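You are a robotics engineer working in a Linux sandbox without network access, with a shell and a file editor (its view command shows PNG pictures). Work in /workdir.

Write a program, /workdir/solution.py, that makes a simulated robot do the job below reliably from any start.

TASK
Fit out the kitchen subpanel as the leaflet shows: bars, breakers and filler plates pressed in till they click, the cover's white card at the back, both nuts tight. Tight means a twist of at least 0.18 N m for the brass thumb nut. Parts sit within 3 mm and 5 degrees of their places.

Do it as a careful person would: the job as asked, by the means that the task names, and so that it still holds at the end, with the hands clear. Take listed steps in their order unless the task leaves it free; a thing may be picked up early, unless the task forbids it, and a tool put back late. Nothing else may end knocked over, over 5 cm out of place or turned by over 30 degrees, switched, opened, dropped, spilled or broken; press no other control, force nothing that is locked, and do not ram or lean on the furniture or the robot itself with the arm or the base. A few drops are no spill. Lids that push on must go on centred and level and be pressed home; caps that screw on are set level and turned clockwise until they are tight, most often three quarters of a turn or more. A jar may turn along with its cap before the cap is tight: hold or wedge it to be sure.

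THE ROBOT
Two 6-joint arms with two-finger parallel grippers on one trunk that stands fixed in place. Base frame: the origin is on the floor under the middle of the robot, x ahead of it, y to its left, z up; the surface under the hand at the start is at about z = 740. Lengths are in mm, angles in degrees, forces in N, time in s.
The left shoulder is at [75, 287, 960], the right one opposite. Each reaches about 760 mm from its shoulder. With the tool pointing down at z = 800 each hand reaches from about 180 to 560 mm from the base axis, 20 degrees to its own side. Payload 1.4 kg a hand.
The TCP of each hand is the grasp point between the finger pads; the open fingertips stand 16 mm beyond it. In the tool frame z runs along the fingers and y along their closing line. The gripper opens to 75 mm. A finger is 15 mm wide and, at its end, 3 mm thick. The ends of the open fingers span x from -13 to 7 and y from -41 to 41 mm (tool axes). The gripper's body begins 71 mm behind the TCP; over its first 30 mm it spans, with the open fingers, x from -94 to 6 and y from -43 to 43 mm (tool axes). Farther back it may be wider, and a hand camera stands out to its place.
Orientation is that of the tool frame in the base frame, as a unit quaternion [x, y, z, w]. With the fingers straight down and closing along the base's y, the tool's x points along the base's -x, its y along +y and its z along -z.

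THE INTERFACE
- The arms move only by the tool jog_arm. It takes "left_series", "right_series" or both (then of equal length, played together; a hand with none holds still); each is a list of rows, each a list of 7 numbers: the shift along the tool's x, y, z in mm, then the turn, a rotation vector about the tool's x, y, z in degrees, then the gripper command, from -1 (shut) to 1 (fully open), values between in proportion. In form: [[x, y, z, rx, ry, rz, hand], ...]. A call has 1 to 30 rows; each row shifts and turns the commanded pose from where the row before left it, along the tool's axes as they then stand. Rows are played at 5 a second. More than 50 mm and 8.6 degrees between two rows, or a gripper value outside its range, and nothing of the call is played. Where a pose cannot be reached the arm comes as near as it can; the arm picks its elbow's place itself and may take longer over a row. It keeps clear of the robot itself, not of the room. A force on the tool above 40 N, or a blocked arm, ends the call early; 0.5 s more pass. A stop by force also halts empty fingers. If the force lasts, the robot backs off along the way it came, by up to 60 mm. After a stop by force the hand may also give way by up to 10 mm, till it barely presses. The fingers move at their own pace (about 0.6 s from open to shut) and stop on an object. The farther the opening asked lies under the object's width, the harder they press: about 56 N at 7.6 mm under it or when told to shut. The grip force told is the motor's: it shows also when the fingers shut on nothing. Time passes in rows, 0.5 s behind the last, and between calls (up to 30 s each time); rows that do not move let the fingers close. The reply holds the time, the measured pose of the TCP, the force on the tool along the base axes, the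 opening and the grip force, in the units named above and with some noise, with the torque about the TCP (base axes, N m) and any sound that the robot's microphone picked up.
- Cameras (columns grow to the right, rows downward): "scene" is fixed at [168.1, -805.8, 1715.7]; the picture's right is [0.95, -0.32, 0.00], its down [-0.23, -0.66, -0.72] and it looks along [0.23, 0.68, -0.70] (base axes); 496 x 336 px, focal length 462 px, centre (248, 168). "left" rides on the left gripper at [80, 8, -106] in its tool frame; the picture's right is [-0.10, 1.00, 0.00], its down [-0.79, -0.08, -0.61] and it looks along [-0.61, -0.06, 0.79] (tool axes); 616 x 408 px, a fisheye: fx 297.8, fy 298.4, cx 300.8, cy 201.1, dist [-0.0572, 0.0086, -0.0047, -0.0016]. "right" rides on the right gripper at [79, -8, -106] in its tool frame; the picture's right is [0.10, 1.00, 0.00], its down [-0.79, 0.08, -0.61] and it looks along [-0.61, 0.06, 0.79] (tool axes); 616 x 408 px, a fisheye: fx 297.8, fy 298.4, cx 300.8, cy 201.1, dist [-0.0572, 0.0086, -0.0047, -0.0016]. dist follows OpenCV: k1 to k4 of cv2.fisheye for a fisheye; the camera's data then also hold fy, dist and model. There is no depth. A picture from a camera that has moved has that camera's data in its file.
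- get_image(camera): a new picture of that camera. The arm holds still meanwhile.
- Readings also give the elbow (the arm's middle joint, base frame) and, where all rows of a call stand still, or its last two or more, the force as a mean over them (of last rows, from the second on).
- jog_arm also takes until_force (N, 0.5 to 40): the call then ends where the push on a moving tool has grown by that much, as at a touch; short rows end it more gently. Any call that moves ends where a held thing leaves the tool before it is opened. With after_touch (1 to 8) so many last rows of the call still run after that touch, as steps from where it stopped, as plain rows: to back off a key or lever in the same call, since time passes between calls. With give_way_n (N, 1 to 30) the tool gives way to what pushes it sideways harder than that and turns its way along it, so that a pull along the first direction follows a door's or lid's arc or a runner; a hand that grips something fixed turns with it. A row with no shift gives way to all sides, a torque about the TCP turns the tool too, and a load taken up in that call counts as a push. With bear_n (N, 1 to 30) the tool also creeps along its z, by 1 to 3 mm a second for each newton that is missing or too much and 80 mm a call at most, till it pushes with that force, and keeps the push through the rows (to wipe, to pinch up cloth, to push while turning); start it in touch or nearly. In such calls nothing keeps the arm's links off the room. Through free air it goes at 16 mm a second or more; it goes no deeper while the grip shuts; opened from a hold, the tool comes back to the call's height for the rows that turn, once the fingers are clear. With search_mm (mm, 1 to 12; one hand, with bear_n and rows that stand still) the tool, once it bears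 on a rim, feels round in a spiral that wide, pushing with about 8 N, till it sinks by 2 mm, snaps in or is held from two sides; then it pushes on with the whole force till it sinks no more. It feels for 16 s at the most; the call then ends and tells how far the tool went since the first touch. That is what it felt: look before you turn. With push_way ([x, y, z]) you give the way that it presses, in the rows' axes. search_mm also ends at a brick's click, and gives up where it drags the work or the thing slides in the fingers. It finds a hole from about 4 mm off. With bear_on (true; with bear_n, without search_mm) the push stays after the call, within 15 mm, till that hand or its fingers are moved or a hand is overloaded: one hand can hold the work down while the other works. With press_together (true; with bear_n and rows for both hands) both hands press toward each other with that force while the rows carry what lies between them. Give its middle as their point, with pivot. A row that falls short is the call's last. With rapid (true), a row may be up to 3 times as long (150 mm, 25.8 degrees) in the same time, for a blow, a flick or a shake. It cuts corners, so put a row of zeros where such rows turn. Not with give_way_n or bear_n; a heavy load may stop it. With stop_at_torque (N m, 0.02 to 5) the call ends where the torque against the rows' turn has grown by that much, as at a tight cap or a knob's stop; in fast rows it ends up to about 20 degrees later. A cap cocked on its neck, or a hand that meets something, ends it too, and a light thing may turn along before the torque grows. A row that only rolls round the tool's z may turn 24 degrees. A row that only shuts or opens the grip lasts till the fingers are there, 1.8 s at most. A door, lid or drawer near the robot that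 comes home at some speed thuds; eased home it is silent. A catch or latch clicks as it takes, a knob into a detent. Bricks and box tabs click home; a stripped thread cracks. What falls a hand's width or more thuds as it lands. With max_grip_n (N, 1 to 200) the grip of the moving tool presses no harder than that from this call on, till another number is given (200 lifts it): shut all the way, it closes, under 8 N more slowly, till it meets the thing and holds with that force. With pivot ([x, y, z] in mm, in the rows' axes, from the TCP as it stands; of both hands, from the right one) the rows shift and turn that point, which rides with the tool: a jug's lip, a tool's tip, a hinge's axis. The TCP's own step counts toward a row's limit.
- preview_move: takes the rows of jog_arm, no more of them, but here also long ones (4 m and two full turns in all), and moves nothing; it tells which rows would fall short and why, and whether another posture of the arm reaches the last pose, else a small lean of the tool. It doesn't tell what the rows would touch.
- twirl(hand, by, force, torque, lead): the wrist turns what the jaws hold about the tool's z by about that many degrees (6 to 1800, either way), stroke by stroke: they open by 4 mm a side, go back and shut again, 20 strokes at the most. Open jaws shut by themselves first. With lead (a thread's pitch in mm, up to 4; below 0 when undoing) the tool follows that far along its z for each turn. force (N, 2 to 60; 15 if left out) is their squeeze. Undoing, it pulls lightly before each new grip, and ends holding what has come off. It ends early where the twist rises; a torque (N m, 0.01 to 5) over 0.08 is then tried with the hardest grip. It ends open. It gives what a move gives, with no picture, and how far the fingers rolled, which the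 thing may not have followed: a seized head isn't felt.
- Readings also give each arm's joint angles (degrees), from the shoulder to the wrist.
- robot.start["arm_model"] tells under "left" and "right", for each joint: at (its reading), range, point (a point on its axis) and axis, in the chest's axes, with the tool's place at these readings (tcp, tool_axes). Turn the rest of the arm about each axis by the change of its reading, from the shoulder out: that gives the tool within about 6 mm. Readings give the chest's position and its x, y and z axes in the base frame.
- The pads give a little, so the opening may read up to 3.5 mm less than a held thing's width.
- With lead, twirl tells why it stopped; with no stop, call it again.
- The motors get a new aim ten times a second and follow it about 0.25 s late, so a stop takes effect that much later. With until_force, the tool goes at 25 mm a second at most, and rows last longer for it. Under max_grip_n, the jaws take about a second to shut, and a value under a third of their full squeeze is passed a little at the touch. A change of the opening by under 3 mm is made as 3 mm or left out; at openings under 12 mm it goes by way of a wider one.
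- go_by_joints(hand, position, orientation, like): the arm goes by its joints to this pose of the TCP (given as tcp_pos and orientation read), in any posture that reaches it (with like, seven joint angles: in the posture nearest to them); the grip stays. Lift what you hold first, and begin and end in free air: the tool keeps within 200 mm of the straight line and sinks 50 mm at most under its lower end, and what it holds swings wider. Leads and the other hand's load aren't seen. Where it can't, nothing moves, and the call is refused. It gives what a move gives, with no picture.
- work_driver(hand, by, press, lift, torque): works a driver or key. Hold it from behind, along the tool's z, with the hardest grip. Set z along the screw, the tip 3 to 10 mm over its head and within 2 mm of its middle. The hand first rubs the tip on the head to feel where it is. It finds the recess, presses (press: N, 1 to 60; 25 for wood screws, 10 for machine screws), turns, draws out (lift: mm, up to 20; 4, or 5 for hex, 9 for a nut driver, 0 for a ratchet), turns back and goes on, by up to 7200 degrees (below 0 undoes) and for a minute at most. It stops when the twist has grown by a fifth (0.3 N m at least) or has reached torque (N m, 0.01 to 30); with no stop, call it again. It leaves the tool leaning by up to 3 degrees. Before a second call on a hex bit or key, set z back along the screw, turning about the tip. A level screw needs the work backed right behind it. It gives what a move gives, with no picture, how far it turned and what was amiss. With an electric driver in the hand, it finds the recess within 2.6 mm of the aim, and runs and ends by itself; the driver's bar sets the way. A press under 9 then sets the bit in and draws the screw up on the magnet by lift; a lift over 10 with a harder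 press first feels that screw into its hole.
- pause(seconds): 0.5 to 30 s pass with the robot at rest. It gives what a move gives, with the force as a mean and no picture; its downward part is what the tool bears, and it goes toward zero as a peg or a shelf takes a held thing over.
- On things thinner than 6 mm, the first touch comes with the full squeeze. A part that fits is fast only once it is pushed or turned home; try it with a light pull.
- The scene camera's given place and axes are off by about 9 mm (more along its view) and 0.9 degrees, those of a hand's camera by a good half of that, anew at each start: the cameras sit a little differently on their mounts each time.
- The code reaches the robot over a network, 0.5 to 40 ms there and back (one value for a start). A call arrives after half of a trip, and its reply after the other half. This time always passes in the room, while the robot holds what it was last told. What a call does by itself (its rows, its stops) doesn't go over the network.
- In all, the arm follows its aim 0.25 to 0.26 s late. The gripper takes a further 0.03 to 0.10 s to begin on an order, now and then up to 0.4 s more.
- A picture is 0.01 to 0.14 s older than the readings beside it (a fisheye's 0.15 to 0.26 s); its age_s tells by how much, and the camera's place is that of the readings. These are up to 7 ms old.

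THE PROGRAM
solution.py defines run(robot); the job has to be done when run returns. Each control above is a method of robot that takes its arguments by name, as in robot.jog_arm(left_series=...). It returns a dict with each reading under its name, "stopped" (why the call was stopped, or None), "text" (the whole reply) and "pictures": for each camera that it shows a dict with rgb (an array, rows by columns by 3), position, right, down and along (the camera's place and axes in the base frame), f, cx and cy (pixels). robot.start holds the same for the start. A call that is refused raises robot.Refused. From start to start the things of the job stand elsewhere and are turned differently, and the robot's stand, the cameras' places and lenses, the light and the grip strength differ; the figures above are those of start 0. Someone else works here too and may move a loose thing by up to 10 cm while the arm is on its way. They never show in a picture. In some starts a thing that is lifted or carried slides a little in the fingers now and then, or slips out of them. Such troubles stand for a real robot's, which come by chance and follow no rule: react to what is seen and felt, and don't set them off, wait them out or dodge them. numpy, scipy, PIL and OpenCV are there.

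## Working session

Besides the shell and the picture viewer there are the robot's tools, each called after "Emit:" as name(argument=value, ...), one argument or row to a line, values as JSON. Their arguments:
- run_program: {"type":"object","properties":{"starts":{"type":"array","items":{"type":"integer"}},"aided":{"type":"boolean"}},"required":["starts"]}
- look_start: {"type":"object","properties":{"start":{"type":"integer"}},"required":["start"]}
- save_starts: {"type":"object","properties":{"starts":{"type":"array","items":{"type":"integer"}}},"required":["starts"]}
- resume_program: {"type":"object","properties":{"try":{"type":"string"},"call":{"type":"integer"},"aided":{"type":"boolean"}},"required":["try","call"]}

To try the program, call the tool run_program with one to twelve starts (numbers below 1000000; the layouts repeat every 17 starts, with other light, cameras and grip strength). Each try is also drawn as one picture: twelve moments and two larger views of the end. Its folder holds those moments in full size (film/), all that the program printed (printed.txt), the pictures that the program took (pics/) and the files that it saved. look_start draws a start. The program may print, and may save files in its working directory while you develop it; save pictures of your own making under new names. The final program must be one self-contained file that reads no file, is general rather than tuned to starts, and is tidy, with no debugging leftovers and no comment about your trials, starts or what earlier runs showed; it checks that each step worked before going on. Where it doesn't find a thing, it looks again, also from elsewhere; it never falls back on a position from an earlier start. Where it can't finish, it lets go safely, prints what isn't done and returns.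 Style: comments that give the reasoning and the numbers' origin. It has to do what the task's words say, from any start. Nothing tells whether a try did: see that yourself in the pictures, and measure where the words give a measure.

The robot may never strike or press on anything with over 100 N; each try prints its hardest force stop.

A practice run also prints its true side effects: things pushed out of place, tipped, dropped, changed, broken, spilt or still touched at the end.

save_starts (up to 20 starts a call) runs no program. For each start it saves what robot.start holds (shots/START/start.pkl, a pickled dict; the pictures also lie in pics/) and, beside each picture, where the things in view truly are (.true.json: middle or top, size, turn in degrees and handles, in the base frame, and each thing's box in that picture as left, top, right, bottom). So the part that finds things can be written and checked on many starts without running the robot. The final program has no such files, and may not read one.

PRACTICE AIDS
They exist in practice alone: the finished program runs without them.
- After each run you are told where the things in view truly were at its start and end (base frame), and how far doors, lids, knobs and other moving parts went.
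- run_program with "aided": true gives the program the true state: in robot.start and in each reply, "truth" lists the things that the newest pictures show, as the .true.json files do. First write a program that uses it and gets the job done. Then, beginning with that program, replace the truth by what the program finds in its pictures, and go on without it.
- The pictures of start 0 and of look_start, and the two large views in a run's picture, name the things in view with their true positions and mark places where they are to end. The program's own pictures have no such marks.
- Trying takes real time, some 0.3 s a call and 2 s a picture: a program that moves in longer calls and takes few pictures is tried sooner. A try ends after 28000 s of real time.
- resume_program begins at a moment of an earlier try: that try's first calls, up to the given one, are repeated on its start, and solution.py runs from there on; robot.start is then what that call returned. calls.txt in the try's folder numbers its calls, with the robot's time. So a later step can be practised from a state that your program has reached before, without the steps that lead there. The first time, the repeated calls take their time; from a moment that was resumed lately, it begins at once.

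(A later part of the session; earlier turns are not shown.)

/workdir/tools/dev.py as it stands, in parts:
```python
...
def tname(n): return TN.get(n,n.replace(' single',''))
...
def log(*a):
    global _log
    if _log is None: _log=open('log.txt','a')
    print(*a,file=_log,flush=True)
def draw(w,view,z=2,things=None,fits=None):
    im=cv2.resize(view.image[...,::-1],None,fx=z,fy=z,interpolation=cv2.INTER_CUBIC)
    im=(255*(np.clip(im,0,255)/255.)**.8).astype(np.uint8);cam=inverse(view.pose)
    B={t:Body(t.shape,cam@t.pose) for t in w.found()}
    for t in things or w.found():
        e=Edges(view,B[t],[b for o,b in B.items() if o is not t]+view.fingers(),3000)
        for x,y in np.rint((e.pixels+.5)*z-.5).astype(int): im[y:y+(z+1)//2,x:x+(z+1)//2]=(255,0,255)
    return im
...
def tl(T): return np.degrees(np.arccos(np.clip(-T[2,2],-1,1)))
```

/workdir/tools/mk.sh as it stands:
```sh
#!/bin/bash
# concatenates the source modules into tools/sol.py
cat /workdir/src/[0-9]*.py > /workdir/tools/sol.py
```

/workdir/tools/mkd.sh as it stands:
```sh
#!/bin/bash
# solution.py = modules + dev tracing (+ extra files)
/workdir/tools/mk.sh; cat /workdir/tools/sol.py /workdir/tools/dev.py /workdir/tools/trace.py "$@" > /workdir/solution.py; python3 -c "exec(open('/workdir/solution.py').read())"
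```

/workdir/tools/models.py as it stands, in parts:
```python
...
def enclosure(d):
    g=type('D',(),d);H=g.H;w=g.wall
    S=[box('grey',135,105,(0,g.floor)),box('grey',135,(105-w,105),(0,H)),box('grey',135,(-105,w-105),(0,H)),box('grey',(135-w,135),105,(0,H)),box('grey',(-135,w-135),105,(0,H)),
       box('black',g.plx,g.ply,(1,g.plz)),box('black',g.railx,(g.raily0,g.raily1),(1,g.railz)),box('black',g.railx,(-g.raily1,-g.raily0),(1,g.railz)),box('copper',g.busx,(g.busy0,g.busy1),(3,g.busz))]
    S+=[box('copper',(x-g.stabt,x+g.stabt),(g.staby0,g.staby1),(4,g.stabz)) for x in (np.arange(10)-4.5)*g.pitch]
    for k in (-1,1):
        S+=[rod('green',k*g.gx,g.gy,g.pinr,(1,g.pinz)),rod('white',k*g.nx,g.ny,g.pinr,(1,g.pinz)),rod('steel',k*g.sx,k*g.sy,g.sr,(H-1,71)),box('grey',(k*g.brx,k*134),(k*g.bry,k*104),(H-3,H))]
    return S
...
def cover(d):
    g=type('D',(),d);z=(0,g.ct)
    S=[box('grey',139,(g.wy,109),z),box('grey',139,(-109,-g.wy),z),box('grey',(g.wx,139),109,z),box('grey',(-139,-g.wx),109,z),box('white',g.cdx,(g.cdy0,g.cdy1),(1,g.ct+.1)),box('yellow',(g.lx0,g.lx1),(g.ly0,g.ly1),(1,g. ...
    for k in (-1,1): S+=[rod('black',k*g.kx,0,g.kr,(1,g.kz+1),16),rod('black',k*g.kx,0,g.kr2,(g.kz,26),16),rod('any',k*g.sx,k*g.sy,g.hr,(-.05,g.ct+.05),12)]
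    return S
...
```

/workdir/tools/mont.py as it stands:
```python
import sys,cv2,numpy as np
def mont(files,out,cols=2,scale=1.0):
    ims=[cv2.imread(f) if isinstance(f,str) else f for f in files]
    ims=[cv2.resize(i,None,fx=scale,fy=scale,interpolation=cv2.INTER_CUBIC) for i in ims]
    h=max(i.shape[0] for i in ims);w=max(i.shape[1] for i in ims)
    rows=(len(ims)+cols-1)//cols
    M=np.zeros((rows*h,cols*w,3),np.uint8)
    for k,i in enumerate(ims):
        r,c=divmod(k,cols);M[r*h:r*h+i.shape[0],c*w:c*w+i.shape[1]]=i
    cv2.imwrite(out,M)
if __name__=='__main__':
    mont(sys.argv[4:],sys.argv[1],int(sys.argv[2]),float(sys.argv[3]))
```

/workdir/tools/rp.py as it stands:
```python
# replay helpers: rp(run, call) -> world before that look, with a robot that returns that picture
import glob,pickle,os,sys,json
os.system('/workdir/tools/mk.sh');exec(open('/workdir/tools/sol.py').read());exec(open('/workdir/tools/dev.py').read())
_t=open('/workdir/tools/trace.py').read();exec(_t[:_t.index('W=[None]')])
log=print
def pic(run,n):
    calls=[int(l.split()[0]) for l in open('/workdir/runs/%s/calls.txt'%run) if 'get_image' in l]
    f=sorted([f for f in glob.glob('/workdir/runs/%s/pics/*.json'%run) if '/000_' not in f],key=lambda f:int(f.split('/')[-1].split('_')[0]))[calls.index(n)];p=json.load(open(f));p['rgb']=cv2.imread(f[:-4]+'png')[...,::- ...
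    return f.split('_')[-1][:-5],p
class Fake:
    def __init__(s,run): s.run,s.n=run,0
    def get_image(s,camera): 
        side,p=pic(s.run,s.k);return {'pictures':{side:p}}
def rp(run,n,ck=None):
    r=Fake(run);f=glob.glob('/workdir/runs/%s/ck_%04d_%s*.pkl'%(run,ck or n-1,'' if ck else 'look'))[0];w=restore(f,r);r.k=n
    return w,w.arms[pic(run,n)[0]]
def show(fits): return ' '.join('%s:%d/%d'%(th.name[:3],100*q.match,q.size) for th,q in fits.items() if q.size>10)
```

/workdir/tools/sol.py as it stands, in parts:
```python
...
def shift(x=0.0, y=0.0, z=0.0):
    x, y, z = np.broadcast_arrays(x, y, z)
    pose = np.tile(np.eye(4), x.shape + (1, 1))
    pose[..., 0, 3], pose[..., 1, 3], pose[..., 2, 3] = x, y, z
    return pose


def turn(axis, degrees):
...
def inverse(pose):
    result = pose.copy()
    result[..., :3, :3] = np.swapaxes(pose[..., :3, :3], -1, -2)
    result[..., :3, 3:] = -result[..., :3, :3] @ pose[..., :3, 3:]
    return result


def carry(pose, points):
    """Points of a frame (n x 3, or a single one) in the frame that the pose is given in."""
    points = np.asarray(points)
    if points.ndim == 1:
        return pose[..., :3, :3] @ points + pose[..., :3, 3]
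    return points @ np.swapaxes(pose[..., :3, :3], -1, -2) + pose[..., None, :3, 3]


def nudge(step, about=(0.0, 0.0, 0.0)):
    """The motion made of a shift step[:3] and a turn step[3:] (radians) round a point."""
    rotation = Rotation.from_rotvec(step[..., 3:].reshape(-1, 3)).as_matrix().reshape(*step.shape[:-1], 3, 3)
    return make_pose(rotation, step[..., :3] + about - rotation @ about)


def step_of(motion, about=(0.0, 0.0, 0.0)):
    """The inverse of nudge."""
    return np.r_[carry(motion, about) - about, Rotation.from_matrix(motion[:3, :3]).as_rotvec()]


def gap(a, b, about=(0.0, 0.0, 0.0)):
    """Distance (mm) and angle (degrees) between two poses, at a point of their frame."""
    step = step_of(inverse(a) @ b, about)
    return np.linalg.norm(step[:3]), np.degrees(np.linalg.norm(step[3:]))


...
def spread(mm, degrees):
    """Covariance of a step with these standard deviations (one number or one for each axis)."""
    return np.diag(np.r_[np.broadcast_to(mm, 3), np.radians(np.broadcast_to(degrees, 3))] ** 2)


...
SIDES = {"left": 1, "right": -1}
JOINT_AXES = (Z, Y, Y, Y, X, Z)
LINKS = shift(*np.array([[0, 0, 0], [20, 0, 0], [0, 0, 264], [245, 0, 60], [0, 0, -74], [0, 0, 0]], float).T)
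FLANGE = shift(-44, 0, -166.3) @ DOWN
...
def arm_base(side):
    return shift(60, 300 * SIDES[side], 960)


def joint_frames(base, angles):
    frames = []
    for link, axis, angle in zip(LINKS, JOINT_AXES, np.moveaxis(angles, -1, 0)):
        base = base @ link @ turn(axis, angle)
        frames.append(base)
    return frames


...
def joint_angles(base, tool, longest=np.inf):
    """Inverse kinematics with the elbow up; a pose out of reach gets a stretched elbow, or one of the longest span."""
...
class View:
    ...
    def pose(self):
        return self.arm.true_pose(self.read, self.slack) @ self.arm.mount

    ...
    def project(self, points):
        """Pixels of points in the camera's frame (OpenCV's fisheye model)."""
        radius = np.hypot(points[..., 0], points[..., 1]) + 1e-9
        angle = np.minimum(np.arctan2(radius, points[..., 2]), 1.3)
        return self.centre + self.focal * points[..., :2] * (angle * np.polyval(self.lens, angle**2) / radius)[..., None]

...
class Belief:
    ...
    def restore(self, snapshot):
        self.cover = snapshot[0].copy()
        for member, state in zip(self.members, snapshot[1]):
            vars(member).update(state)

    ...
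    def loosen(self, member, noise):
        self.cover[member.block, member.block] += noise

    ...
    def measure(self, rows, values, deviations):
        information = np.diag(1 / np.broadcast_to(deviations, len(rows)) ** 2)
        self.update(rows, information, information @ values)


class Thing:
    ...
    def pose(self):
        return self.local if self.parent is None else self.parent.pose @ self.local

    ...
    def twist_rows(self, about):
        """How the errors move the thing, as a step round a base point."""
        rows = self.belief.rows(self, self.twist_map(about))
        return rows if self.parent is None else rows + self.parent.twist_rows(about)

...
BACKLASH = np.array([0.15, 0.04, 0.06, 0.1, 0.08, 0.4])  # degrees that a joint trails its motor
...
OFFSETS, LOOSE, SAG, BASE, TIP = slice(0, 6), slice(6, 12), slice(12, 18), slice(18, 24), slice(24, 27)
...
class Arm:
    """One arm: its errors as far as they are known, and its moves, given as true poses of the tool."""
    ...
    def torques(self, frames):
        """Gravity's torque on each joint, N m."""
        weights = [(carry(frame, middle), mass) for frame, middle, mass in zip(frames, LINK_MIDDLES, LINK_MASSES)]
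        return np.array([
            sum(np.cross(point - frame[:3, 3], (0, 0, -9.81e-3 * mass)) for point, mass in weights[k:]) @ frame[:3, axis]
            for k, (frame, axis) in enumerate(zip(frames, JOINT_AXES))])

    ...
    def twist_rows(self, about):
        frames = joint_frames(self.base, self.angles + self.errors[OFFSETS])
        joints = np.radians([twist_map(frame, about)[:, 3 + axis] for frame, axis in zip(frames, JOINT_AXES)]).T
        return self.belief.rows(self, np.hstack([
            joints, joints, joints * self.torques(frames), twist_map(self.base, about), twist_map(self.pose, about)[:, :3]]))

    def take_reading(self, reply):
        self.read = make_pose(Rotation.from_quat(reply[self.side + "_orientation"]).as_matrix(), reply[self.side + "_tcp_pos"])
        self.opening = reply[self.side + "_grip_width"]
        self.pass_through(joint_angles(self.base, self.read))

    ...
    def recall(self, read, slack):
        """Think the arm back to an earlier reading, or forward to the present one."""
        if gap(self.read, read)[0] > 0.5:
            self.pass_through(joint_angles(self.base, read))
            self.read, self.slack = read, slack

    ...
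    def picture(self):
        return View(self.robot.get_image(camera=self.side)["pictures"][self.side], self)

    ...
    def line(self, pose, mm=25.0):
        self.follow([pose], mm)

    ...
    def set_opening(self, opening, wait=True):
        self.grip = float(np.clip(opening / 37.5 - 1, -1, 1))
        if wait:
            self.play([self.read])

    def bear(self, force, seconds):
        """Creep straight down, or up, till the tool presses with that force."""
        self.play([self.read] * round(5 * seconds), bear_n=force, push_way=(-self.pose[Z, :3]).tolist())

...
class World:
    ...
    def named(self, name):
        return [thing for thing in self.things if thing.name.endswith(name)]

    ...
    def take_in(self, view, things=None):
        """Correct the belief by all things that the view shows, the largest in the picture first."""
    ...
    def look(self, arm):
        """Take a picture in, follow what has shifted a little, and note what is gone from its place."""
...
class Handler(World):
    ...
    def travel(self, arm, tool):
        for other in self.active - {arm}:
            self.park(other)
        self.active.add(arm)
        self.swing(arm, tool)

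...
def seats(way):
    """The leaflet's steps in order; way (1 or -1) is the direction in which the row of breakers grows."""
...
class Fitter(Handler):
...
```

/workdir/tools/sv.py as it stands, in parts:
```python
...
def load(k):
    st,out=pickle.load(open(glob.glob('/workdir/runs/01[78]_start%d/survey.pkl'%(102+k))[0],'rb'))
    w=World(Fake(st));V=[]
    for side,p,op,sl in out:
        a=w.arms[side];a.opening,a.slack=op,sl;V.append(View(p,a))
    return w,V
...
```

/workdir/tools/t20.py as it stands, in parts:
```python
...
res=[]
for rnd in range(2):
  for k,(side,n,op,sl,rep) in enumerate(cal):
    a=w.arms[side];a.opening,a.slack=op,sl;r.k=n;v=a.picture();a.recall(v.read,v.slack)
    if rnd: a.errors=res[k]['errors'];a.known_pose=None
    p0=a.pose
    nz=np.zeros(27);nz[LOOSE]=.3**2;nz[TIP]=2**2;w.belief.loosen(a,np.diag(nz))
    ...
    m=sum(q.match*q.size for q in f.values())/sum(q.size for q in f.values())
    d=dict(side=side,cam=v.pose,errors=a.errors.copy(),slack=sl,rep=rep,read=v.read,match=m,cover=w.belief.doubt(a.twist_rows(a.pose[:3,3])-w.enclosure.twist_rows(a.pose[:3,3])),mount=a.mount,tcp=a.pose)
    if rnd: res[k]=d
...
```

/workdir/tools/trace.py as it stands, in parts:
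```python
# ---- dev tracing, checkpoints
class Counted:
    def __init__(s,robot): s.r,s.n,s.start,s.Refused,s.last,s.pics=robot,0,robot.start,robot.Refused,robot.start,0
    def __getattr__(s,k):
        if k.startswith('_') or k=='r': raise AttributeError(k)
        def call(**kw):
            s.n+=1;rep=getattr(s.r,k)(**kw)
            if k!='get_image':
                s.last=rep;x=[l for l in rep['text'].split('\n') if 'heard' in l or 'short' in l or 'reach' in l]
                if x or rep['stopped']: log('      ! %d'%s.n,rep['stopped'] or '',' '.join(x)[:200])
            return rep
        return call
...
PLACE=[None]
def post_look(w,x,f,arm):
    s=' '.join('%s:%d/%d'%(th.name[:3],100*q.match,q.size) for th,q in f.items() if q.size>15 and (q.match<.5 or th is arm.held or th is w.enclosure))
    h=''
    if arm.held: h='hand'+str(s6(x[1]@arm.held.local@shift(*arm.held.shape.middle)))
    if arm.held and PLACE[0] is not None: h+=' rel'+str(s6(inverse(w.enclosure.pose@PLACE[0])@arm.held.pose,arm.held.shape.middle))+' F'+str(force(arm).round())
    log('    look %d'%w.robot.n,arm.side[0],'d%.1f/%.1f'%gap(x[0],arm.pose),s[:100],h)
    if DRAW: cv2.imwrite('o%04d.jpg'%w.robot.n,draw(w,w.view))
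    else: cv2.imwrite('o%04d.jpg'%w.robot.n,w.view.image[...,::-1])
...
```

```bash
cd /workdir; python3 - <<'EOF'
s=open('tools/t20.py').read()
s=s.replace("""for rnd in range(2):
  for k""","""for rnd in range(2):
  if rnd: frozen=[t.local.copy() for t in w.things]
  for k""")
s=s.replace("""    if rnd: a.errors=res[k]['errors'];a.known_pose=None
""","""    if rnd:
        for t,l in zip(w.things,frozen): t.local=l.copy()
        w.belief.cover*=0;a.errors=res[k]['errors']*0;a.known_pose=None
        want=w.enclosure.pose@res[k]['rel'];a.base0=a.base
        nz=np.zeros(27);nz[BASE]=np.r_[[50]*3,[.2]*3]**2;nz[OFFSETS]=10**2
        for it in range(4):
            w.belief.loosen(a,np.diag(nz));c=a.pose[:3,3];w.belief.measure(a.twist_rows(c),step_of(want@inverse(a.pose),c),[.01]*3+[.0001]*3);w.belief.cover*=0
""")
s=s.replace("tcp=a.pose)","tcp=a.pose,rel=inverse(w.enclosure.pose)@a.pose)").replace("a.twist_rows(a.pose[:3,3])-w.enclosure.twist_rows(a.pose[:3,3])","a.twist_rows(a.pose[:3,3])")
open('tools/t20.py','w').write(s)
EOF
(python3 tools/t20.py 022_start5 > v/p1.txt 2>&1 &) ; sleep 2; python3 tools/t20.py 022_start1 > v/p2.txt 2>&1; sleep 5; tail -3 v/p1.txt
cat > tools/t21.py <<'EOF'
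exec(open('/workdir/tools/rp.py').read())
from scipy.optimize import least_squares
class A: pass
def run_(name,side,groups,verbose=False):
    R=[d for d in pickle.load(open('v/cal_%s.pkl'%name,'rb')) if d['side']==side and d['match']>.55]
    base=arm_base(side);Q=np.array([joint_angles(base,d['read']) for d in R]);S=np.array([d['slack'] for d in R])
    TQ=np.array([Arm.torques(None,joint_frames(base,q)) for q in Q]);T=np.array([d['tcp'] for d in R])
    W=[np.linalg.inv(np.linalg.cholesky(d['cover']+spread(.5,.2))) for d in R]
    pri=dict(off=[4,2,2,3,3,4],base=[40,40,20,.01,.01,.0001],sag=[.001,.3,.5,1,1,.001],tip=[3,3,3],back=[.2]*6,scale=[.02]*6,links=[2]*15,rot=[.01]*3,sin=[.5]*12,axes=[.005]*18)
    sig=np.hstack([pri[g] for g in groups])
    def unpack(x):
        p={g:np.zeros(len(v)) for g,v in pri.items()};i=0
        for g in groups: p[g]=x[i:i+len(pri[g])];i+=len(pri[g])
        return p
    def res(z):
        p=unpack(z*sig);q=Q+p['off']+p['sag']*TQ-(BACKLASH+p['back'])*S+p['scale']*(Q-Q.mean(0))+p['sin'][:6]*np.sin(np.radians(Q))+p['sin'][6:]*np.cos(np.radians(Q))
        b=base@nudge(p['base']);L=np.r_[0,0,0,p['links']].reshape(6,3)
        for k in range(6): b=b@LINKS[k]@nudge(np.r_[L[k],p['axes'][3*k:3*k+3]])@turn(JOINT_AXES[k],q[:,k])
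        b=b@FLANGE@nudge(np.r_[p['tip'],p['rot']])
        return np.array([step_of(t@inverse(m),t[:3,3]) for t,m in zip(T,b)])
    f=least_squares(lambda z:np.r_[np.hstack([w@e for w,e in zip(W,res(z))]),z],np.zeros(len(sig)),loss='soft_l1',f_scale=2)
    e=res(f.x);print(name,side,groups[3:],'rms',(e.std(0)*[1,1,1,57,57,57]).round(2),'cost %.0f'%f.cost)
    if verbose:
        for g,v in unpack(f.x*sig).items():
            if g in groups: print('     ',g,np.round(v,3))
    return Q,e
np.set_printoptions(precision=3)
if __name__=='__main__':
  for name in('022_start5','022_start1'):
    for side in SIDES:
        B=['off','base','sag','tip']
        run_(name,side,B,True)
        for g in('back','scale','links','rot','sin','axes'): run_(name,side,B+[g],g in('scale',) and False)
EOF
python3 tools/t21.py
```

```text
filler [ 385.7 -223.5  755.9] -86.9
nut [ 463.6 -239.6  757.7] 123.1
nut [517.4 -11.8 747.7] -46.4
022_start5 left ['tip'] rms [1.12 1.33 1.44 0.27 0.28 0.3 ] cost 265
      off [ 3.444 -0.136 -0.638  2.454 -0.372 -0.341]
      base [-31.073 -20.21   -3.89   -0.002  -0.008   0.   ]
      sag [-0.     0.033  0.148  0.499  0.657  0.   ]
      tip [0.543 0.481 0.104]
022_start5 left ['tip', 'back'] rms [0.86 0.88 1.19 0.24 0.23 0.11] cost 166
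022_start5 left ['tip', 'scale'] rms [1.09 1.36 1.23 0.26 0.28 0.28] cost 246
022_start5 left ['tip', 'links'] rms [1.13 1.33 1.34 0.26 0.29 0.3 ] cost 255
022_start5 left ['tip', 'rot'] rms [1.12 1.33 1.44 0.26 0.25 0.31] cost 258
022_start5 left ['tip', 'sin'] rms [1.05 1.27 1.18 0.26 0.28 0.28] cost 237
022_start5 left ['tip', 'axes'] rms [1.07 1.3  1.4  0.26 0.28 0.3 ] cost 254
022_start5 right ['tip'] rms [1.21 1.06 1.   0.27 0.36 0.36] cost 260
      off [ 3.505  0.279  0.622  2.199 -0.493 -1.449]
      base [  1.562 -21.306  -1.697  -0.003  -0.015   0.   ]
      sag [ 0.     0.037 -0.175  0.871  0.378  0.   ]
      tip [ 0.509  0.234 -0.326]
022_start5 right ['tip', 'back'] rms [1.14 0.91 1.01 0.28 0.28 0.15] cost 193
022_start5 right ['tip', 'scale'] rms [1.13 1.05 1.02 0.29 0.31 0.32] cost 234
022_start5 right ['tip', 'links'] rms [1.15 1.03 0.99 0.26 0.35 0.36] cost 249
022_start5 right ['tip', 'rot'] rms [1.19 1.06 0.96 0.22 0.27 0.36] cost 230
022_start5 right ['tip', 'sin'] rms [1.12 0.97 1.01 0.29 0.31 0.31] cost 228
022_start5 right ['tip', 'axes'] rms [1.14 0.99 1.01 0.25 0.35 0.36] cost 243
022_start1 left ['tip'] rms [0.81 0.73 0.89 0.22 0.15 0.3 ] cost 154
      off [-1.056  0.094 -0.785 -1.077  2.028 -0.101]
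      base [  4.33  -16.51   -0.594   0.003  -0.009  -0.   ]
      sag [0.    0.022 0.149 0.286 0.683 0.   ]
      tip [ 0.035  0.218 -0.617]
022_start1 left ['tip', 'back'] rms [0.63 0.49 0.79 0.12 0.13 0.1 ] cost 82
022_start1 left ['tip', 'scale'] rms [0.68 0.68 0.81 0.21 0.14 0.29] cost 137
022_start1 left ['tip', 'links'] rms [0.69 0.67 0.8  0.22 0.14 0.3 ] cost 137
022_start1 left ['tip', 'rot'] rms [0.81 0.73 0.89 0.22 0.14 0.3 ] cost 153
022_start1 left ['tip', 'sin'] rms [0.65 0.68 0.82 0.2  0.14 0.29] cost 135
022_start1 left ['tip', 'axes'] rms [0.78 0.73 0.89 0.22 0.14 0.3 ] cost 151
022_start1 right ['tip'] rms [0.81 1.18 0.75 0.14 0.18 0.34] cost 176
      off [-0.235  1.705 -0.581 -2.63  -1.453  4.966]
      base [ -5.118 -10.366   3.005  -0.     -0.025  -0.   ]
      sag [ 0.    -0.014  0.156  0.224  0.388 -0.   ]
      tip [ 0.426  0.042 -1.048]
022_start1 right ['tip', 'back'] rms [0.64 0.7  0.66 0.1  0.14 0.11] cost 87
022_start1 right ['tip', 'scale'] rms [0.76 1.15 0.58 0.12 0.17 0.31] cost 159
022_start1 right ['tip', 'links'] rms [0.76 1.17 0.72 0.13 0.18 0.34] cost 169
022_start1 right ['tip', 'rot'] rms [0.81 1.18 0.75 0.14 0.18 0.34] cost 176
022_start1 right ['tip', 'sin'] rms [0.71 1.13 0.6  0.12 0.2  0.3 ] cost 154
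022_start1 right ['tip', 'axes'] rms [0.81 1.17 0.75 0.13 0.17 0.33] cost 172
```

```bash
cd /workdir; cat > tools/t22.py <<'EOF'
exec(open('/workdir/tools/t21.py').read().split("if __name__")[0])
for name in('022_start5','022_start1'):
    k=name[-1];tr=json.load(open('shots/%s/pics/000_scene.true.json'%k))['things']
    est=[(l.split('[')[0].strip(),np.array(l.split('[')[1].split(']')[0].split(),float)) for l in open('v/p%d.txt'%(1 if k=='5' else 2)).read().split('\n')[-18:-1]]
    A_,B_=[],[]
    for n,p in est:
        c=[np.array(t['centre']) for t in tr if tname(t['name'])==n]
        if c and n not in('carrier',): A_.append(p);B_.append(min(c,key=lambda q:np.linalg.norm(q-p)))
    A_,B_=np.array(A_),np.array(B_);a,b=A_-A_.mean(0),B_-B_.mean(0);R=Rotation.align_vectors(b,a)[0];s=np.sum(R.apply(a)*b)/np.sum(a*a)
    print(name,'rot',R.as_rotvec(),'scale',s,'rms',(s*R.apply(a)-b).std(0),'mean',A_.mean(0)-B_.mean(0))
    for side in SIDES: run_(name,side,['off','base','sag','tip','back'],True)
EOF
python3 tools/t22.py
```

```text
022_start5 rot [ 0.003  0.001 -0.058] scale 0.9961810490813102 rms [0.189 0.383 0.306] mean [-18.18   -2.653   0.007]
022_start5 left ['tip', 'back'] rms [0.86 0.88 1.19 0.24 0.23 0.11] cost 166
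      off [ 3.447 -0.145 -0.678  2.547 -0.376 -0.362]
      base [-30.727 -20.518  -4.491  -0.003  -0.009   0.   ]
      sag [0.    0.035 0.161 0.755 0.983 0.   ]
      tip [ 0.383  0.692 -0.137]
      back [-0.128 -0.072 -0.025 -0.14  -0.083 -0.361]
022_start5 right ['tip', 'back'] rms [1.14 0.91 1.01 0.28 0.28 0.15] cost 193
      off [ 3.525  0.243  0.599  2.194 -0.538 -1.475]
      base [  1.77  -21.223  -1.464  -0.002  -0.015   0.   ]
      sag [-0.     0.038 -0.152  0.932  0.317 -0.   ]
      tip [ 0.493 -0.011 -0.072]
      back [-0.088  0.005 -0.002  0.017  0.021 -0.377]
022_start1 rot [0.    0.001 0.007] scale 0.9964663411750897 rms [0.198 0.385 0.259] mean [  6.14  -18.833  -0.08 ]
022_start1 left ['tip', 'back'] rms [0.63 0.49 0.79 0.12 0.13 0.1 ] cost 82
      off [-1.083  0.067 -0.675 -1.108  2.045  0.044]
      base [  4.589 -16.626  -0.625   0.001  -0.011  -0.   ]
      sag [0.    0.031 0.14  0.399 1.001 0.   ]
      tip [ 0.22   0.351 -0.52 ]
      back [-0.077 -0.017 -0.077 -0.074 -0.057 -0.346]
022_start1 right ['tip', 'back'] rms [0.64 0.7  0.66 0.1  0.14 0.11] cost 87
      off [-0.235  1.504 -0.645 -2.588 -1.46   4.925]
      base [ -4.714 -10.318   3.533  -0.     -0.025   0.   ]
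      sag [ 0.    -0.002  0.186  0.463  0.439 -0.   ]
      tip [ 0.555  0.01  -0.294]
      back [-0.133 -0.037 -0.074 -0.107 -0.041 -0.368]
```

```bash
cd /workdir; python3 - <<'EOF'
s=open('tools/t21.py').read()
s=s.replace("-(BACKLASH+p['back'])*S","-(p['back'])*S+p['sign']*np.tanh(TQ/.05)").replace("axes=[.005]*18)","axes=[.005]*18,sign=[.3]*6)").replace("base=[40,40,20,.01,.01,.0001]","base=[40,40,20,.02,.03,.0001]")
s=s.replace("for g in('back','scale','links','rot','sin','axes'): run_(name,side,B+[g],g in('scale',) and False)","for g in('back','sign','scale','links','rot','sin','axes'): run_(name,side,B+[g],g in('sign',) and False)")
open('tools/t21.py','w').write(s)
EOF
python3 tools/t21.py | grep -v "^      "; cat > tools/t23.py <<'EOF'
exec(open('/workdir/tools/t21.py').read().split("if __name__")[0])
Q,e=run_('022_start5','right',['off','base','sag','tip'],True)
np.set_printoptions(precision=1)
for q,x in zip(Q,e): print(q,x*[1,1,1,57,57,57])
EOF
python3 tools/t23.py
```

```text
022_start5 left ['tip'] rms [0.88 0.92 1.3  0.24 0.24 0.12] cost 174
022_start5 left ['tip', 'back'] rms [0.86 0.88 1.19 0.24 0.23 0.11] cost 164
022_start5 left ['tip', 'sign'] rms [0.9  0.92 1.3  0.24 0.24 0.12] cost 172
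022_start5 left ['tip', 'scale'] rms [0.85 0.91 1.12 0.24 0.23 0.12] cost 160
022_start5 left ['tip', 'links'] rms [0.86 0.87 1.26 0.24 0.24 0.12] cost 165
022_start5 left ['tip', 'rot'] rms [0.87 0.93 1.31 0.23 0.2  0.13] cost 167
022_start5 left ['tip', 'sin'] rms [0.82 0.83 1.11 0.24 0.22 0.12] cost 153
022_start5 left ['tip', 'axes'] rms [0.79 0.89 1.28 0.24 0.24 0.13] cost 164
022_start5 right ['tip'] rms [1.26 0.99 1.1  0.28 0.3  0.17] cost 215
022_start5 right ['tip', 'back'] rms [1.14 0.91 1.01 0.28 0.28 0.15] cost 191
022_start5 right ['tip', 'sign'] rms [1.18 0.95 1.09 0.27 0.3  0.17] cost 204
022_start5 right ['tip', 'scale'] rms [1.18 0.99 1.11 0.28 0.3  0.16] cost 205
022_start5 right ['tip', 'links'] rms [1.23 0.93 1.09 0.27 0.3  0.16] cost 200
022_start5 right ['tip', 'rot'] rms [1.25 1.   1.06 0.19 0.21 0.15] cost 180
022_start5 right ['tip', 'sin'] rms [1.16 0.97 1.07 0.27 0.29 0.15] cost 200
022_start5 right ['tip', 'axes'] rms [1.18 0.97 1.09 0.27 0.31 0.16] cost 205
022_start1 left ['tip'] rms [0.73 0.65 0.83 0.11 0.13 0.12] cost 101
022_start1 left ['tip', 'back'] rms [0.63 0.49 0.79 0.11 0.13 0.1 ] cost 80
022_start1 left ['tip', 'sign'] rms [0.72 0.61 0.81 0.12 0.12 0.13] cost 95
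022_start1 left ['tip', 'scale'] rms [0.72 0.63 0.79 0.1  0.13 0.11] cost 95
022_start1 left ['tip', 'links'] rms [0.72 0.62 0.8  0.11 0.13 0.12] cost 97
022_start1 left ['tip', 'rot'] rms [0.73 0.65 0.83 0.11 0.13 0.12] cost 100
022_start1 left ['tip', 'sin'] rms [0.69 0.6  0.8  0.11 0.13 0.11] cost 93
022_start1 left ['tip', 'axes'] rms [0.71 0.64 0.82 0.11 0.13 0.12] cost 98
022_start1 right ['tip'] rms [0.68 0.69 0.66 0.1  0.14 0.11] cost 85
022_start1 right ['tip', 'back'] rms [0.64 0.7  0.66 0.1  0.14 0.11] cost 83
022_start1 right ['tip', 'sign'] rms [0.68 0.67 0.62 0.09 0.15 0.12] cost 83
022_start1 right ['tip', 'scale'] rms [0.66 0.66 0.49 0.09 0.12 0.11] cost 75
022_start1 right ['tip', 'links'] rms [0.67 0.66 0.63 0.09 0.15 0.11] cost 80
022_start1 right ['tip', 'rot'] rms [0.68 0.69 0.65 0.1  0.14 0.11] cost 84
022_start1 right ['tip', 'sin'] rms [0.64 0.63 0.52 0.1  0.14 0.11] cost 74
022_start1 right ['tip', 'axes'] rms [0.67 0.64 0.67 0.09 0.15 0.1 ] cost 81
022_start5 right ['tip'] rms [1.26 0.99 1.1  0.28 0.3  0.17] cost 215
      off [ 3.504  0.399  0.289  2.076 -0.526 -1.46 ]
      base [  1.76  -21.004  -0.721  -0.002  -0.015   0.   ]
      sag [-0.     0.027 -0.063  1.104  0.682  0.   ]
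      tip [ 0.672 -0.206  0.114]
[ 18.1  26.5  -4.5 -20.4  11.7 -12. ] [ 0.1 -0.6  0.7 -0.2 -0.   0. ]
[ 40.   34.6  -6.2 -27.7   5.5 -29.8] [-0.4  0.1  0.8 -0.2  0.  -0. ]
[ 42.   52.9 -44.4 -36.8   2.8 -38.1] [ 1.7 -0.5  2.6 -0.2  0.2 -0.2]
[ 52.3  63.1 -60.8 -19.7  -5.7 -14.9] [ 0.3  0.3 -0.1  0.  -0.  -0.1]
[ 57.2  58.4 -48.8 -28.2   3.9  15.6] [ 1.6  0.7  0.8  0.1 -0.3 -0.1]
[ 59.8  57.1 -55.  -12.4  24.7  20.8] [-0.9 -1.3 -1.8  0.4 -0.7 -0.4]
[ 65.1  60.3 -47.9  -4.3 -18.2  36.4] [-0.2  0.2 -2.7 -0.1 -0.2  0.1]
[ 31.7  52.7 -45.1  -8.1 -12.   64.7] [-0.1 -0.1 -0.4  0.  -0.1  0. ]
[ 35.5  65.  -59.9  -5.8  -1.6  87.6] [ 0.2 -0.3 -0.2  0.4 -0.7 -0.1]
[ 29.8  62.8 -62.7  -7.2  35.2  95.4] [-3.6  0.1 -3.4 -0.  -0.1  0.1]
[ 52.5  59.4 -57.8  -4.7  25.   92.7] [-0.   1.7  0.4  0.5 -0.1 -0.2]
[ 40.1  26.8   2.8 -27.7   0.8  99.2] [-0.9 -0.3 -0.   0.3  0.   0. ]
[ 46.6  -4.2  36.  -34.6   0.9  80.8] [-1.1 -1.8  0.1  0.3 -0.1 -0.1]
[ 44.9  22.   24.3 -75.8 -25.8  92.1] [-1.3  0.9 -0.7  0.5 -0.4  0.4]
[ 72.8  15.6  32.7 -99.2   1.8  98.2] [ 1.4 -0.2  0.2  0.5 -0.3 -0.4]
[ 19.   16.   19.4 -31.1 -18.4 -10.5] [-0.   0.3 -0.5  0.  -0.1  0.1]
[ 22.6  40.1 -19.7 -23.5   4.5  11.8] [ 0.3 -1.   0.3 -0.  -0.2 -0.1]
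[  3.9  43.9 -24.6 -15.9  18.   16.1] [ 0.9 -1.6 -0.  -0.1 -0.2 -0.1]
[-16.3  45.5 -13.2 -10.8  43.6  27.2] [ 0.8 -0.9  0.1 -0.  -0.1 -0. ]
[  7.1  50.3 -32.5  -9.7   8.2 -27.4] [ 0.8  0.1  0.2 -0.2 -0.   0.1]
[ 18.6  62.  -56.2 -11.1  10.2 -31.8] [-1.4 -0.5 -0.3 -0.3  0.1  0.1]
[ 23.6  57.6 -52.1 -12.9   2.8 -67. ] [-0.3 -1.   0.1 -0.2  0.2 -0.1]
[ 59.   60.4 -61.4  -4.9   4.5 -69.4] [-1.1  0.8  0.2 -0.4  0.   0. ]
[ 49.2  59.1 -48.8 -12.4   0.4 -87.7] [-0.   0.1  0.1 -0.3  0.3 -0.1]
[ 65.4  56.4 -48.  -16.1  -2.3 -80.6] [-0.6  0.8  0.2 -0.3  0.3 -0. ]
[  62.8   54.8  -47.9   -7.9    8.4 -111.2] [-0.9 -0.1 -0.1 -0.3  0.2  0.1]
[ 35.8  60.5 -50.6  -5.2  34.2 -72.9] [ 3.4  2.2  2.8  0.4 -0.6  0.1]
[ 25.4  64.9 -47.3 -20.   44.5 -89.7] [-0.6  0.1  0.5 -0.2  0.3  0.3]
[ 21.8  48.2 -30.4 -18.4  -9.2 -94.1] [-0.5  1.2 -0.2 -0.   0.5  0. ]
[  6.   40.7 -10.7 -25.6  31.4 -72.1] [ 0.3  1.2 -0.6 -0.4  0.2  0. ]
[-11.   33.3  -0.5 -32.1  24.4 -91.2] [0.8 0.4 0.  0.1 0.4 0.2]
[ -20.6   16.2   25.8  -15.8   19.9 -108.7] [0.3 0.1 0.4 0.2 0.4 0.2]
[  79.5   31.2    6.8  -72.8  -40.9 -114.4] [ 3.1 -2.9 -0.6 -0.5  0.5 -0.5]
[ 45.1  59.8 -46.6 -39.6  40.1  -5.5] [ 0.2  0.4 -0.2  0.1 -0.2 -0.1]
```

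```bash
cd /workdir; python3 - <<'EOF'
s=open('tools/trace.py').read()
s=s.replace("""            if k!='get_image':
""","""            if rep.get('truth'): s.truth=rep['truth']
            if k!='get_image':
""").replace("class Counted:\n","class Counted:\n    truth=None\n")
s=s.replace("""    log('    look %d'""","""    tr=w.robot.truth
    if tr and arm.held and PLACE[0] is not None:
        tr=tr['things'] if isinstance(tr,dict) else tr
        e=[t for t in tr if tname(t['name'])=='enclosure'];c=[t for t in tr if tname(t['name'])==arm.held.name]
        if e and c:
            E=shift(*e[0]['centre'][:2],740)@turn(Z,e[0]['yaw']);c=min(c,key=lambda t:np.linalg.norm(t['centre']-arm.held.middle))
            h+=' TRUE'+str(carry(inverse(E),np.array(c['centre']))-carry(PLACE[0],arm.held.shape.middle))+' %s/%s'%((c['yaw']-e[0]['yaw']+90)%180-90,c['tilt'])
    log('    look %d'""")
open('tools/trace.py','w').write(s)
EOF
cat > tools/x9.py <<'EOF'

RESUME='/workdir/runs/021_start5/ck_0068_held.pkl'
def _run(robot):
    w=Fitter(robot);arm=w.arms['right'];seat=seats(1)[0];thing=arm.held;place=seat.pose
    place=min(seat.pose@thing.kind.sameness,key=lambda p:gap(w.enclosure.pose@p,thing.pose)[1]);PLACE[0]=place
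    tool=lambda h: w.enclosure.pose@shift(0,0,h)@place@inverse(thing.local)
    w.travel(arm,tool(26));w.look(arm);arm.line(tool(26));w.look(arm)
    for k in range(3): arm.line(tool(11));w.look(arm)
    arm.bear(5,1.8);w.look(arm)
    r=robot.jog_arm(right_series=[[0,0,0,0,0,0,-1]]*5,bear_n=22,search_mm=5,push_way=(-arm.pose[Z,:3]).tolist());arm.take_reading(r);log(r['text'][:900]);w.look(arm)
    arm.bear(1,2);w.look(arm);arm.set_opening(30);arm.held=None;arm.line(shift(z=80)@arm.pose);w.look(arm)
EOF
tools/mkd.sh tools/x9.py
```

```text
(no output)
```

Emit:
resume_program(
  try="021_start5",
  call=68,
  aided=true,
)

```text
start 5: the program ran to its end; ended at 191 s after 19 calls; force stops 0; side effects: none; picture: runs/023_start5/film.png
truly, at the start (base frame, mm): subpanel enclosure middle [364.0, 141.0, 775.0], turned -82.0 degrees; subpanel cover middle [406.0, 430.0, 753.0], turned -176.0 degrees; black double breaker middle [295.0, -77.0, 782.0], turned -90.0 degrees; red single breaker middle [405.0, -67.0, 782.0], turned -90.0 degrees; red single breaker middle [295.0, -200.0, 782.0], turned -90.0 degrees; yellow single breaker middle [405.0, -173.0, 782.0], turned -90.0 degrees; blue single breaker middle [295.0, -145.0, 782.0], turned -90.0 degrees; green single breaker middle [405.0, -120.0, 782.0], turned -90.0 degrees; blue single breaker middle [295.0, -255.0, 782.0], turned -90.0 degrees; white neutral bar middle [480.0, -118.0, 761.0], turned -90.0 degrees; green ground bar middle [555.0, -204.0, 755.0], turned -63.0 degrees; white filler plate middle [397.0, -220.0, 756.0], turned -90.0 degrees; white filler plate middle [397.0, -270.0, 756.0], turned -90.0 degrees; brass thumb nut middle [474.0, -241.0, 757.0], turned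 -116.0 degrees; brass thumb nut middle [540.0, -18.0, 748.0], turned -45.0 degrees; breaker carrier middle [390.0, -165.0, 748.0], turned -90.0 degrees
truly, at the end (base frame, mm): subpanel enclosure middle [364.0, 141.0, 775.0], turned -82.0 degrees; subpanel cover middle [406.0, 430.0, 753.0], turned -176.0 degrees; black double breaker middle [295.0, -77.0, 782.0], turned -90.0 degrees; red single breaker middle [405.0, -67.0, 782.0], turned -90.0 degrees; red single breaker middle [295.0, -200.0, 782.0], turned -90.0 degrees; yellow single breaker middle [405.0, -173.0, 782.0], turned -90.0 degrees; blue single breaker middle [295.0, -145.0, 782.0], turned -90.0 degrees; green single breaker middle [405.0, -120.0, 782.0], turned -90.0 degrees; blue single breaker middle [295.0, -255.0, 782.0], turned -90.0 degrees; white neutral bar middle [418.0, 151.0, 756.0], turned -82.0 degrees; green ground bar middle [555.0, -204.0, 755.0], turned -63.0 degrees; white filler plate middle [397.0, -220.0, 756.0], turned -90.0 degrees; white filler plate middle [397.0, -270.0, 756.0], turned -90.0 degrees; brass thumb nut middle [474.0, -241.0, 757.0], turned -116.0 degrees; brass thumb nut middle [540.0, -18.0, 748.0], turned -45.0 degrees; breaker carrier middle [390.0, -165.0, 748.0], turned -90.0 degrees
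```

```bash
cd /workdir; cat runs/023*/log.txt
```

```text
    look 70 r d4.1/0.6 enc:75/246 neu:55/61 hand[ 0.2  0.2  0.1  0.2  0.  -0.2] rel[ -2.4  -5.1 107.6   0.7  -0.6   0.6] F[-2. -0. -1.] TRUE[ -3.5  -4.9 106. ] 1.0/1
    look 72 r d2.6/0.4 enc:68/188 neu:40/44 hand[-0.2  0.  -0.2 -0.2  0.2 -0.2] rel[ 4.4  3.  24.6 -0.4  0.1 -0.8] F[-0. -0.  0.] TRUE[ 3.7  3.2 24. ] 0.0/2
    follow neutral bar
    look 74 r d1.8/0.5 enc:70/180 hand[-0.1 -0.3 -0.4  1.3 -2.3  0.5] rel[ 1.   2.5 10.4  1.7 -2.3  0.9] F[-2. -3.  0.] TRUE[-0.4  2.7 10. ] 1.0/2
    look 76 r d1.3/0.5 enc:70/186 hand[-0.3  0.5  1.5 -0.4  0.3  0.1] rel[-4.1  0.2 11.7 -0.3  0.1 -0.1] F[3. 2. 0.] TRUE[-4.8  0.3 10. ] 0.0/4
    look 78 r d0.6/0.3 enc:72/170 hand[-0.  0.  0.  0.  0.  0.] rel[-1.4 -0.4 11.1 -0.   0.3  0.4] F[ 2.  2. -1.] TRUE[-1.8 -0.1 10. ] 0.0/3
    follow neutral bar
    look 80 r d0.8/0.1 enc:73/176 hand[ 0.1 -0.   1.1 -1.3  0.3 -0.3] rel[-1.3 -0.3 12.1 -1.3  0.7  0.1] F[-2. -2.  4.] TRUE[-1.8 -0.1 10. ] 0.0/3
t: 184.8
left_tcp_pos: [292.3, 438.4, 963.7]
left_orientation: [-0.273, 0.962, 0.017, 0.016]
left_ft_force: [0.3, -0.2, 0.5]
left_mean force: [0.51, 0.31, 0.16]
left_torque: [0.04, 0.01, -0.03]
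left_grip_width: 26.5
left_grip_force: 0.0
left_joint angles: [-30.2, 7.2, 0.0, 100.3, 70.2, 91.5, 1.6]
left_elbow: [105.9, 326.9, 1222.1]
right_tcp_pos: [422.8, 123.5, 774.5]
right_orientation: [0.725, -0.596, -0.213, -0.273]
right_ft_force: [-2.1, -3.7, 11.0]
right_mean force: [2.02, -0.95, 9.0]
right_torque: [-0.31, -0.12, -0.06]
right_grip_width: 15.2
right_grip_force: 55.6
right_joint angles: [44.8, 54.6, 0.0, 77.9, 15.9, 63.3, -48.8]
right_elbow: [226.9, -134.1, 1113.0]
right joints allow a turn about the tool's z of: [170.0, -70.0]
the right tool went since the first touch: [-6.4, 1.8, 1.0]
chest position: [-0.2, -0.3, 959.9]
chest axes: [[1.0, 0.0, 0.0001], [0.0, 1.0, 0.0001], [-0.0001, -0
    look 82 r d2.8/0.2 enc:71/113 hand[-0.  0. -0.  0.  0.  0.] rel[-3.6 -7.2 16.3  8.1  5.4  0.1] F[-2. -4. 11.] TRUE[-4.7 -5.8 14. ] 0.0/9
    follow neutral bar
    look 84 r d1.9/0.7 enc:68/112 hand[ 0.2  0.  -1.1  0.  -0.7  0. ] rel[ -1.7 -11.4  14.2   7.    4.1   0.5] F[ 1. -1.  5.] TRUE[ -1.5 -12.3  11. ] 0.0/7
    look 87 r d1.7/0.3 enc:70/236 neu:16/51 
END [87 t191 c6]
```

```bash
cd /workdir; ls runs/023_start5/film | head -20; cat > tools/t24.py <<'EOF'
exec(open('/workdir/tools/rp.py').read())
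w=restore('/workdir/runs/021_start5/ck_0068_held.pkl',Fake('x'));a=w.arms['right'];th=a.held;seat=seats(1)[0]
place=min(seat.pose@th.kind.sameness,key=lambda p:gap(w.enclosure.pose@p,th.pose)[1])
for h,dx,dy in((10,-1.8,0),(4.2,.5,.5)):
    T=shift(dx,dy,h)@place@inverse(th.local);print(T.round(2))
    I=inverse(T)
    for n,p in(('stud top',(112,80,71)),('stud',(-112,-80,71)),('wall',(135,66,55.5)),('wall',(135,58,55.5)),('wall',(135,74,55.5)),('shelf',(100,68.5,55.5)),('shelf',(100,104,55.5)),('back wall',(60,104,55.5))): print(n,carry(I,np.array(p,float)))
EOF
python3 tools/t24.py
```

```text
00_0s.png
01_16s.png
02_22s.png
03_37s.png
04_48s.png
05_92s.png
06_97s.png
07_122s.png
08_136s.png
09_153s.png
10_161s.png
11_191s.png
[[ 0.9 -0.  -0.5 39.9]
 [-0.  -1.  -0.  66. ]
 [-0.5  0.  -0.9 30.8]
 [ 0.   0.   0.   1. ]]
stud top [ 41.2 -13.9 -71.5]
stud [-146.9  149.5   45.3]
wall [ 69.3  -0.7 -69.6]
wall [ 69.6   7.2 -69.5]
wall [ 69.1  -8.7 -69.8]
shelf [ 39.1  -2.7 -51.9]
shelf [ 38.1 -38.2 -52.5]
back wall [  3.6 -37.5 -32.2]
[[ 0.9 -0.  -0.5 42.2]
 [-0.  -1.  -0.  66.5]
 [-0.5  0.  -0.9 25. ]
 [ 0.   0.   0.   1. ]]
stud top [ 36.3 -13.2 -75.3]
stud [-151.8  150.3   41.5]
wall [ 64.4  -0.  -73.4]
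wall [ 64.6   8.  -73.3]
wall [ 64.2  -8.  -73.6]
shelf [ 34.2  -2.  -55.7]
shelf [ 33.2 -37.5 -56.3]
back wall [ -1.3 -36.8 -36. ]
```

View /workdir/runs/023_start5/film.png

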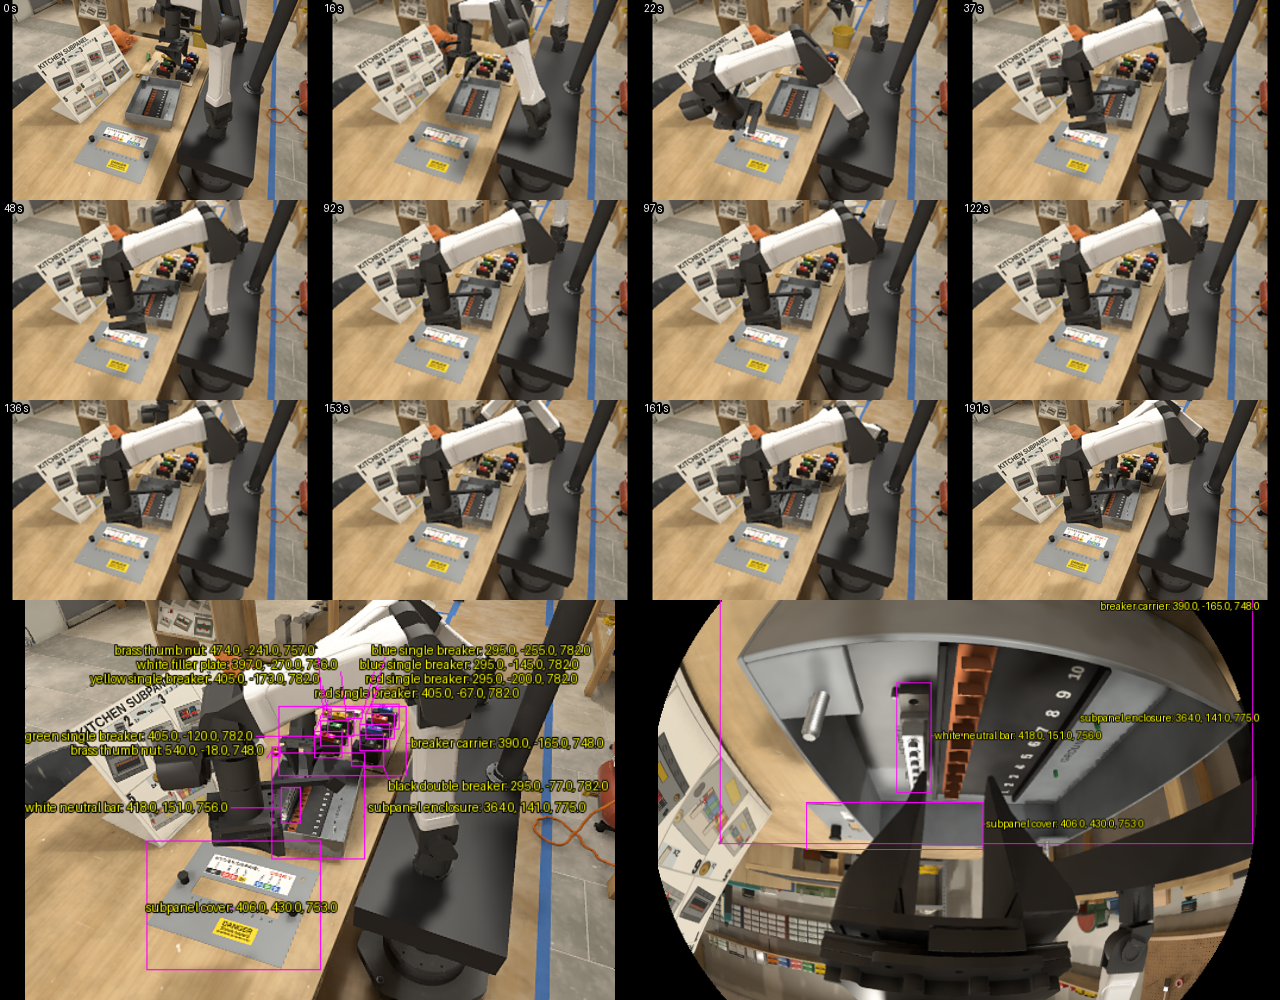

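```bash
cd /workdir; cat > tools/t25.py <<'EOF'
exec(open('/workdir/tools/rp.py').read())
from mont import mont
ims=[]
for run,ck,ns,op in(('021_start1',30,(32,34),26),('021_start5',30,(59,61),29.5)):
    w,a=rp(run,ns[0],ck);a.opening=op;th=w.named('neutral bar')[0];w.belief.cover[a.block,a.block]*=4
    for n in ns:
        w.robot.k=n;v=a.picture();a.recall(v.read,v.slack);f=w.take_in(v);print(show(f),th.middle,tl(th.pose))
        z=4;im=draw(w,v,z,[th]);c=(v.project(carry(inverse(v.pose),th.middle))*z).astype(int)
        y0=max(c[1]-520,0);ims.append(im[y0:y0+900,max(c[0]-220,0):c[0]+220])
mont(ims,'v/a.png',4)
EOF
python3 tools/t25.py
```

```text
car:63/143 lea:54/136 enc:76/149 neu:55/96 yel:70/198 gre:65/170 gro:70/33 red:75/164 red:58/66 blu:66/157 bla:69/167 fil:96/18 nut:73/15 [ 484.9 -171.5  760.6] 179.60814177942257
car:54/218 lea:45/103 enc:73/141 neu:59/98 yel:69/165 gro:70/38 gre:66/164 red:60/91 red:52/12 blu:59/75 bla:71/135 fil:88/20 [ 484.9 -171.6  760.5] 179.60646004727263
car:75/67 lea:59/216 enc:72/137 neu:56/108 yel:73/169 gro:66/61 cov:26/28 gre:70/149 red:73/106 red:71/151 blu:78/143 bla:74/147 fil:83/29 nut:56/45 [ 467.6 -123.2  760.4] 179.7354783034734
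car:72/105 lea:53/164 enc:83/71 gro:63/132 neu:52/84 yel:65/148 gre:74/85 red:72/50 blu:71/106 fil:63/94 bla:56/59 nut:53/25 nut:72/21 [ 467.5 -123.4  760.5] 179.6139181095991
```

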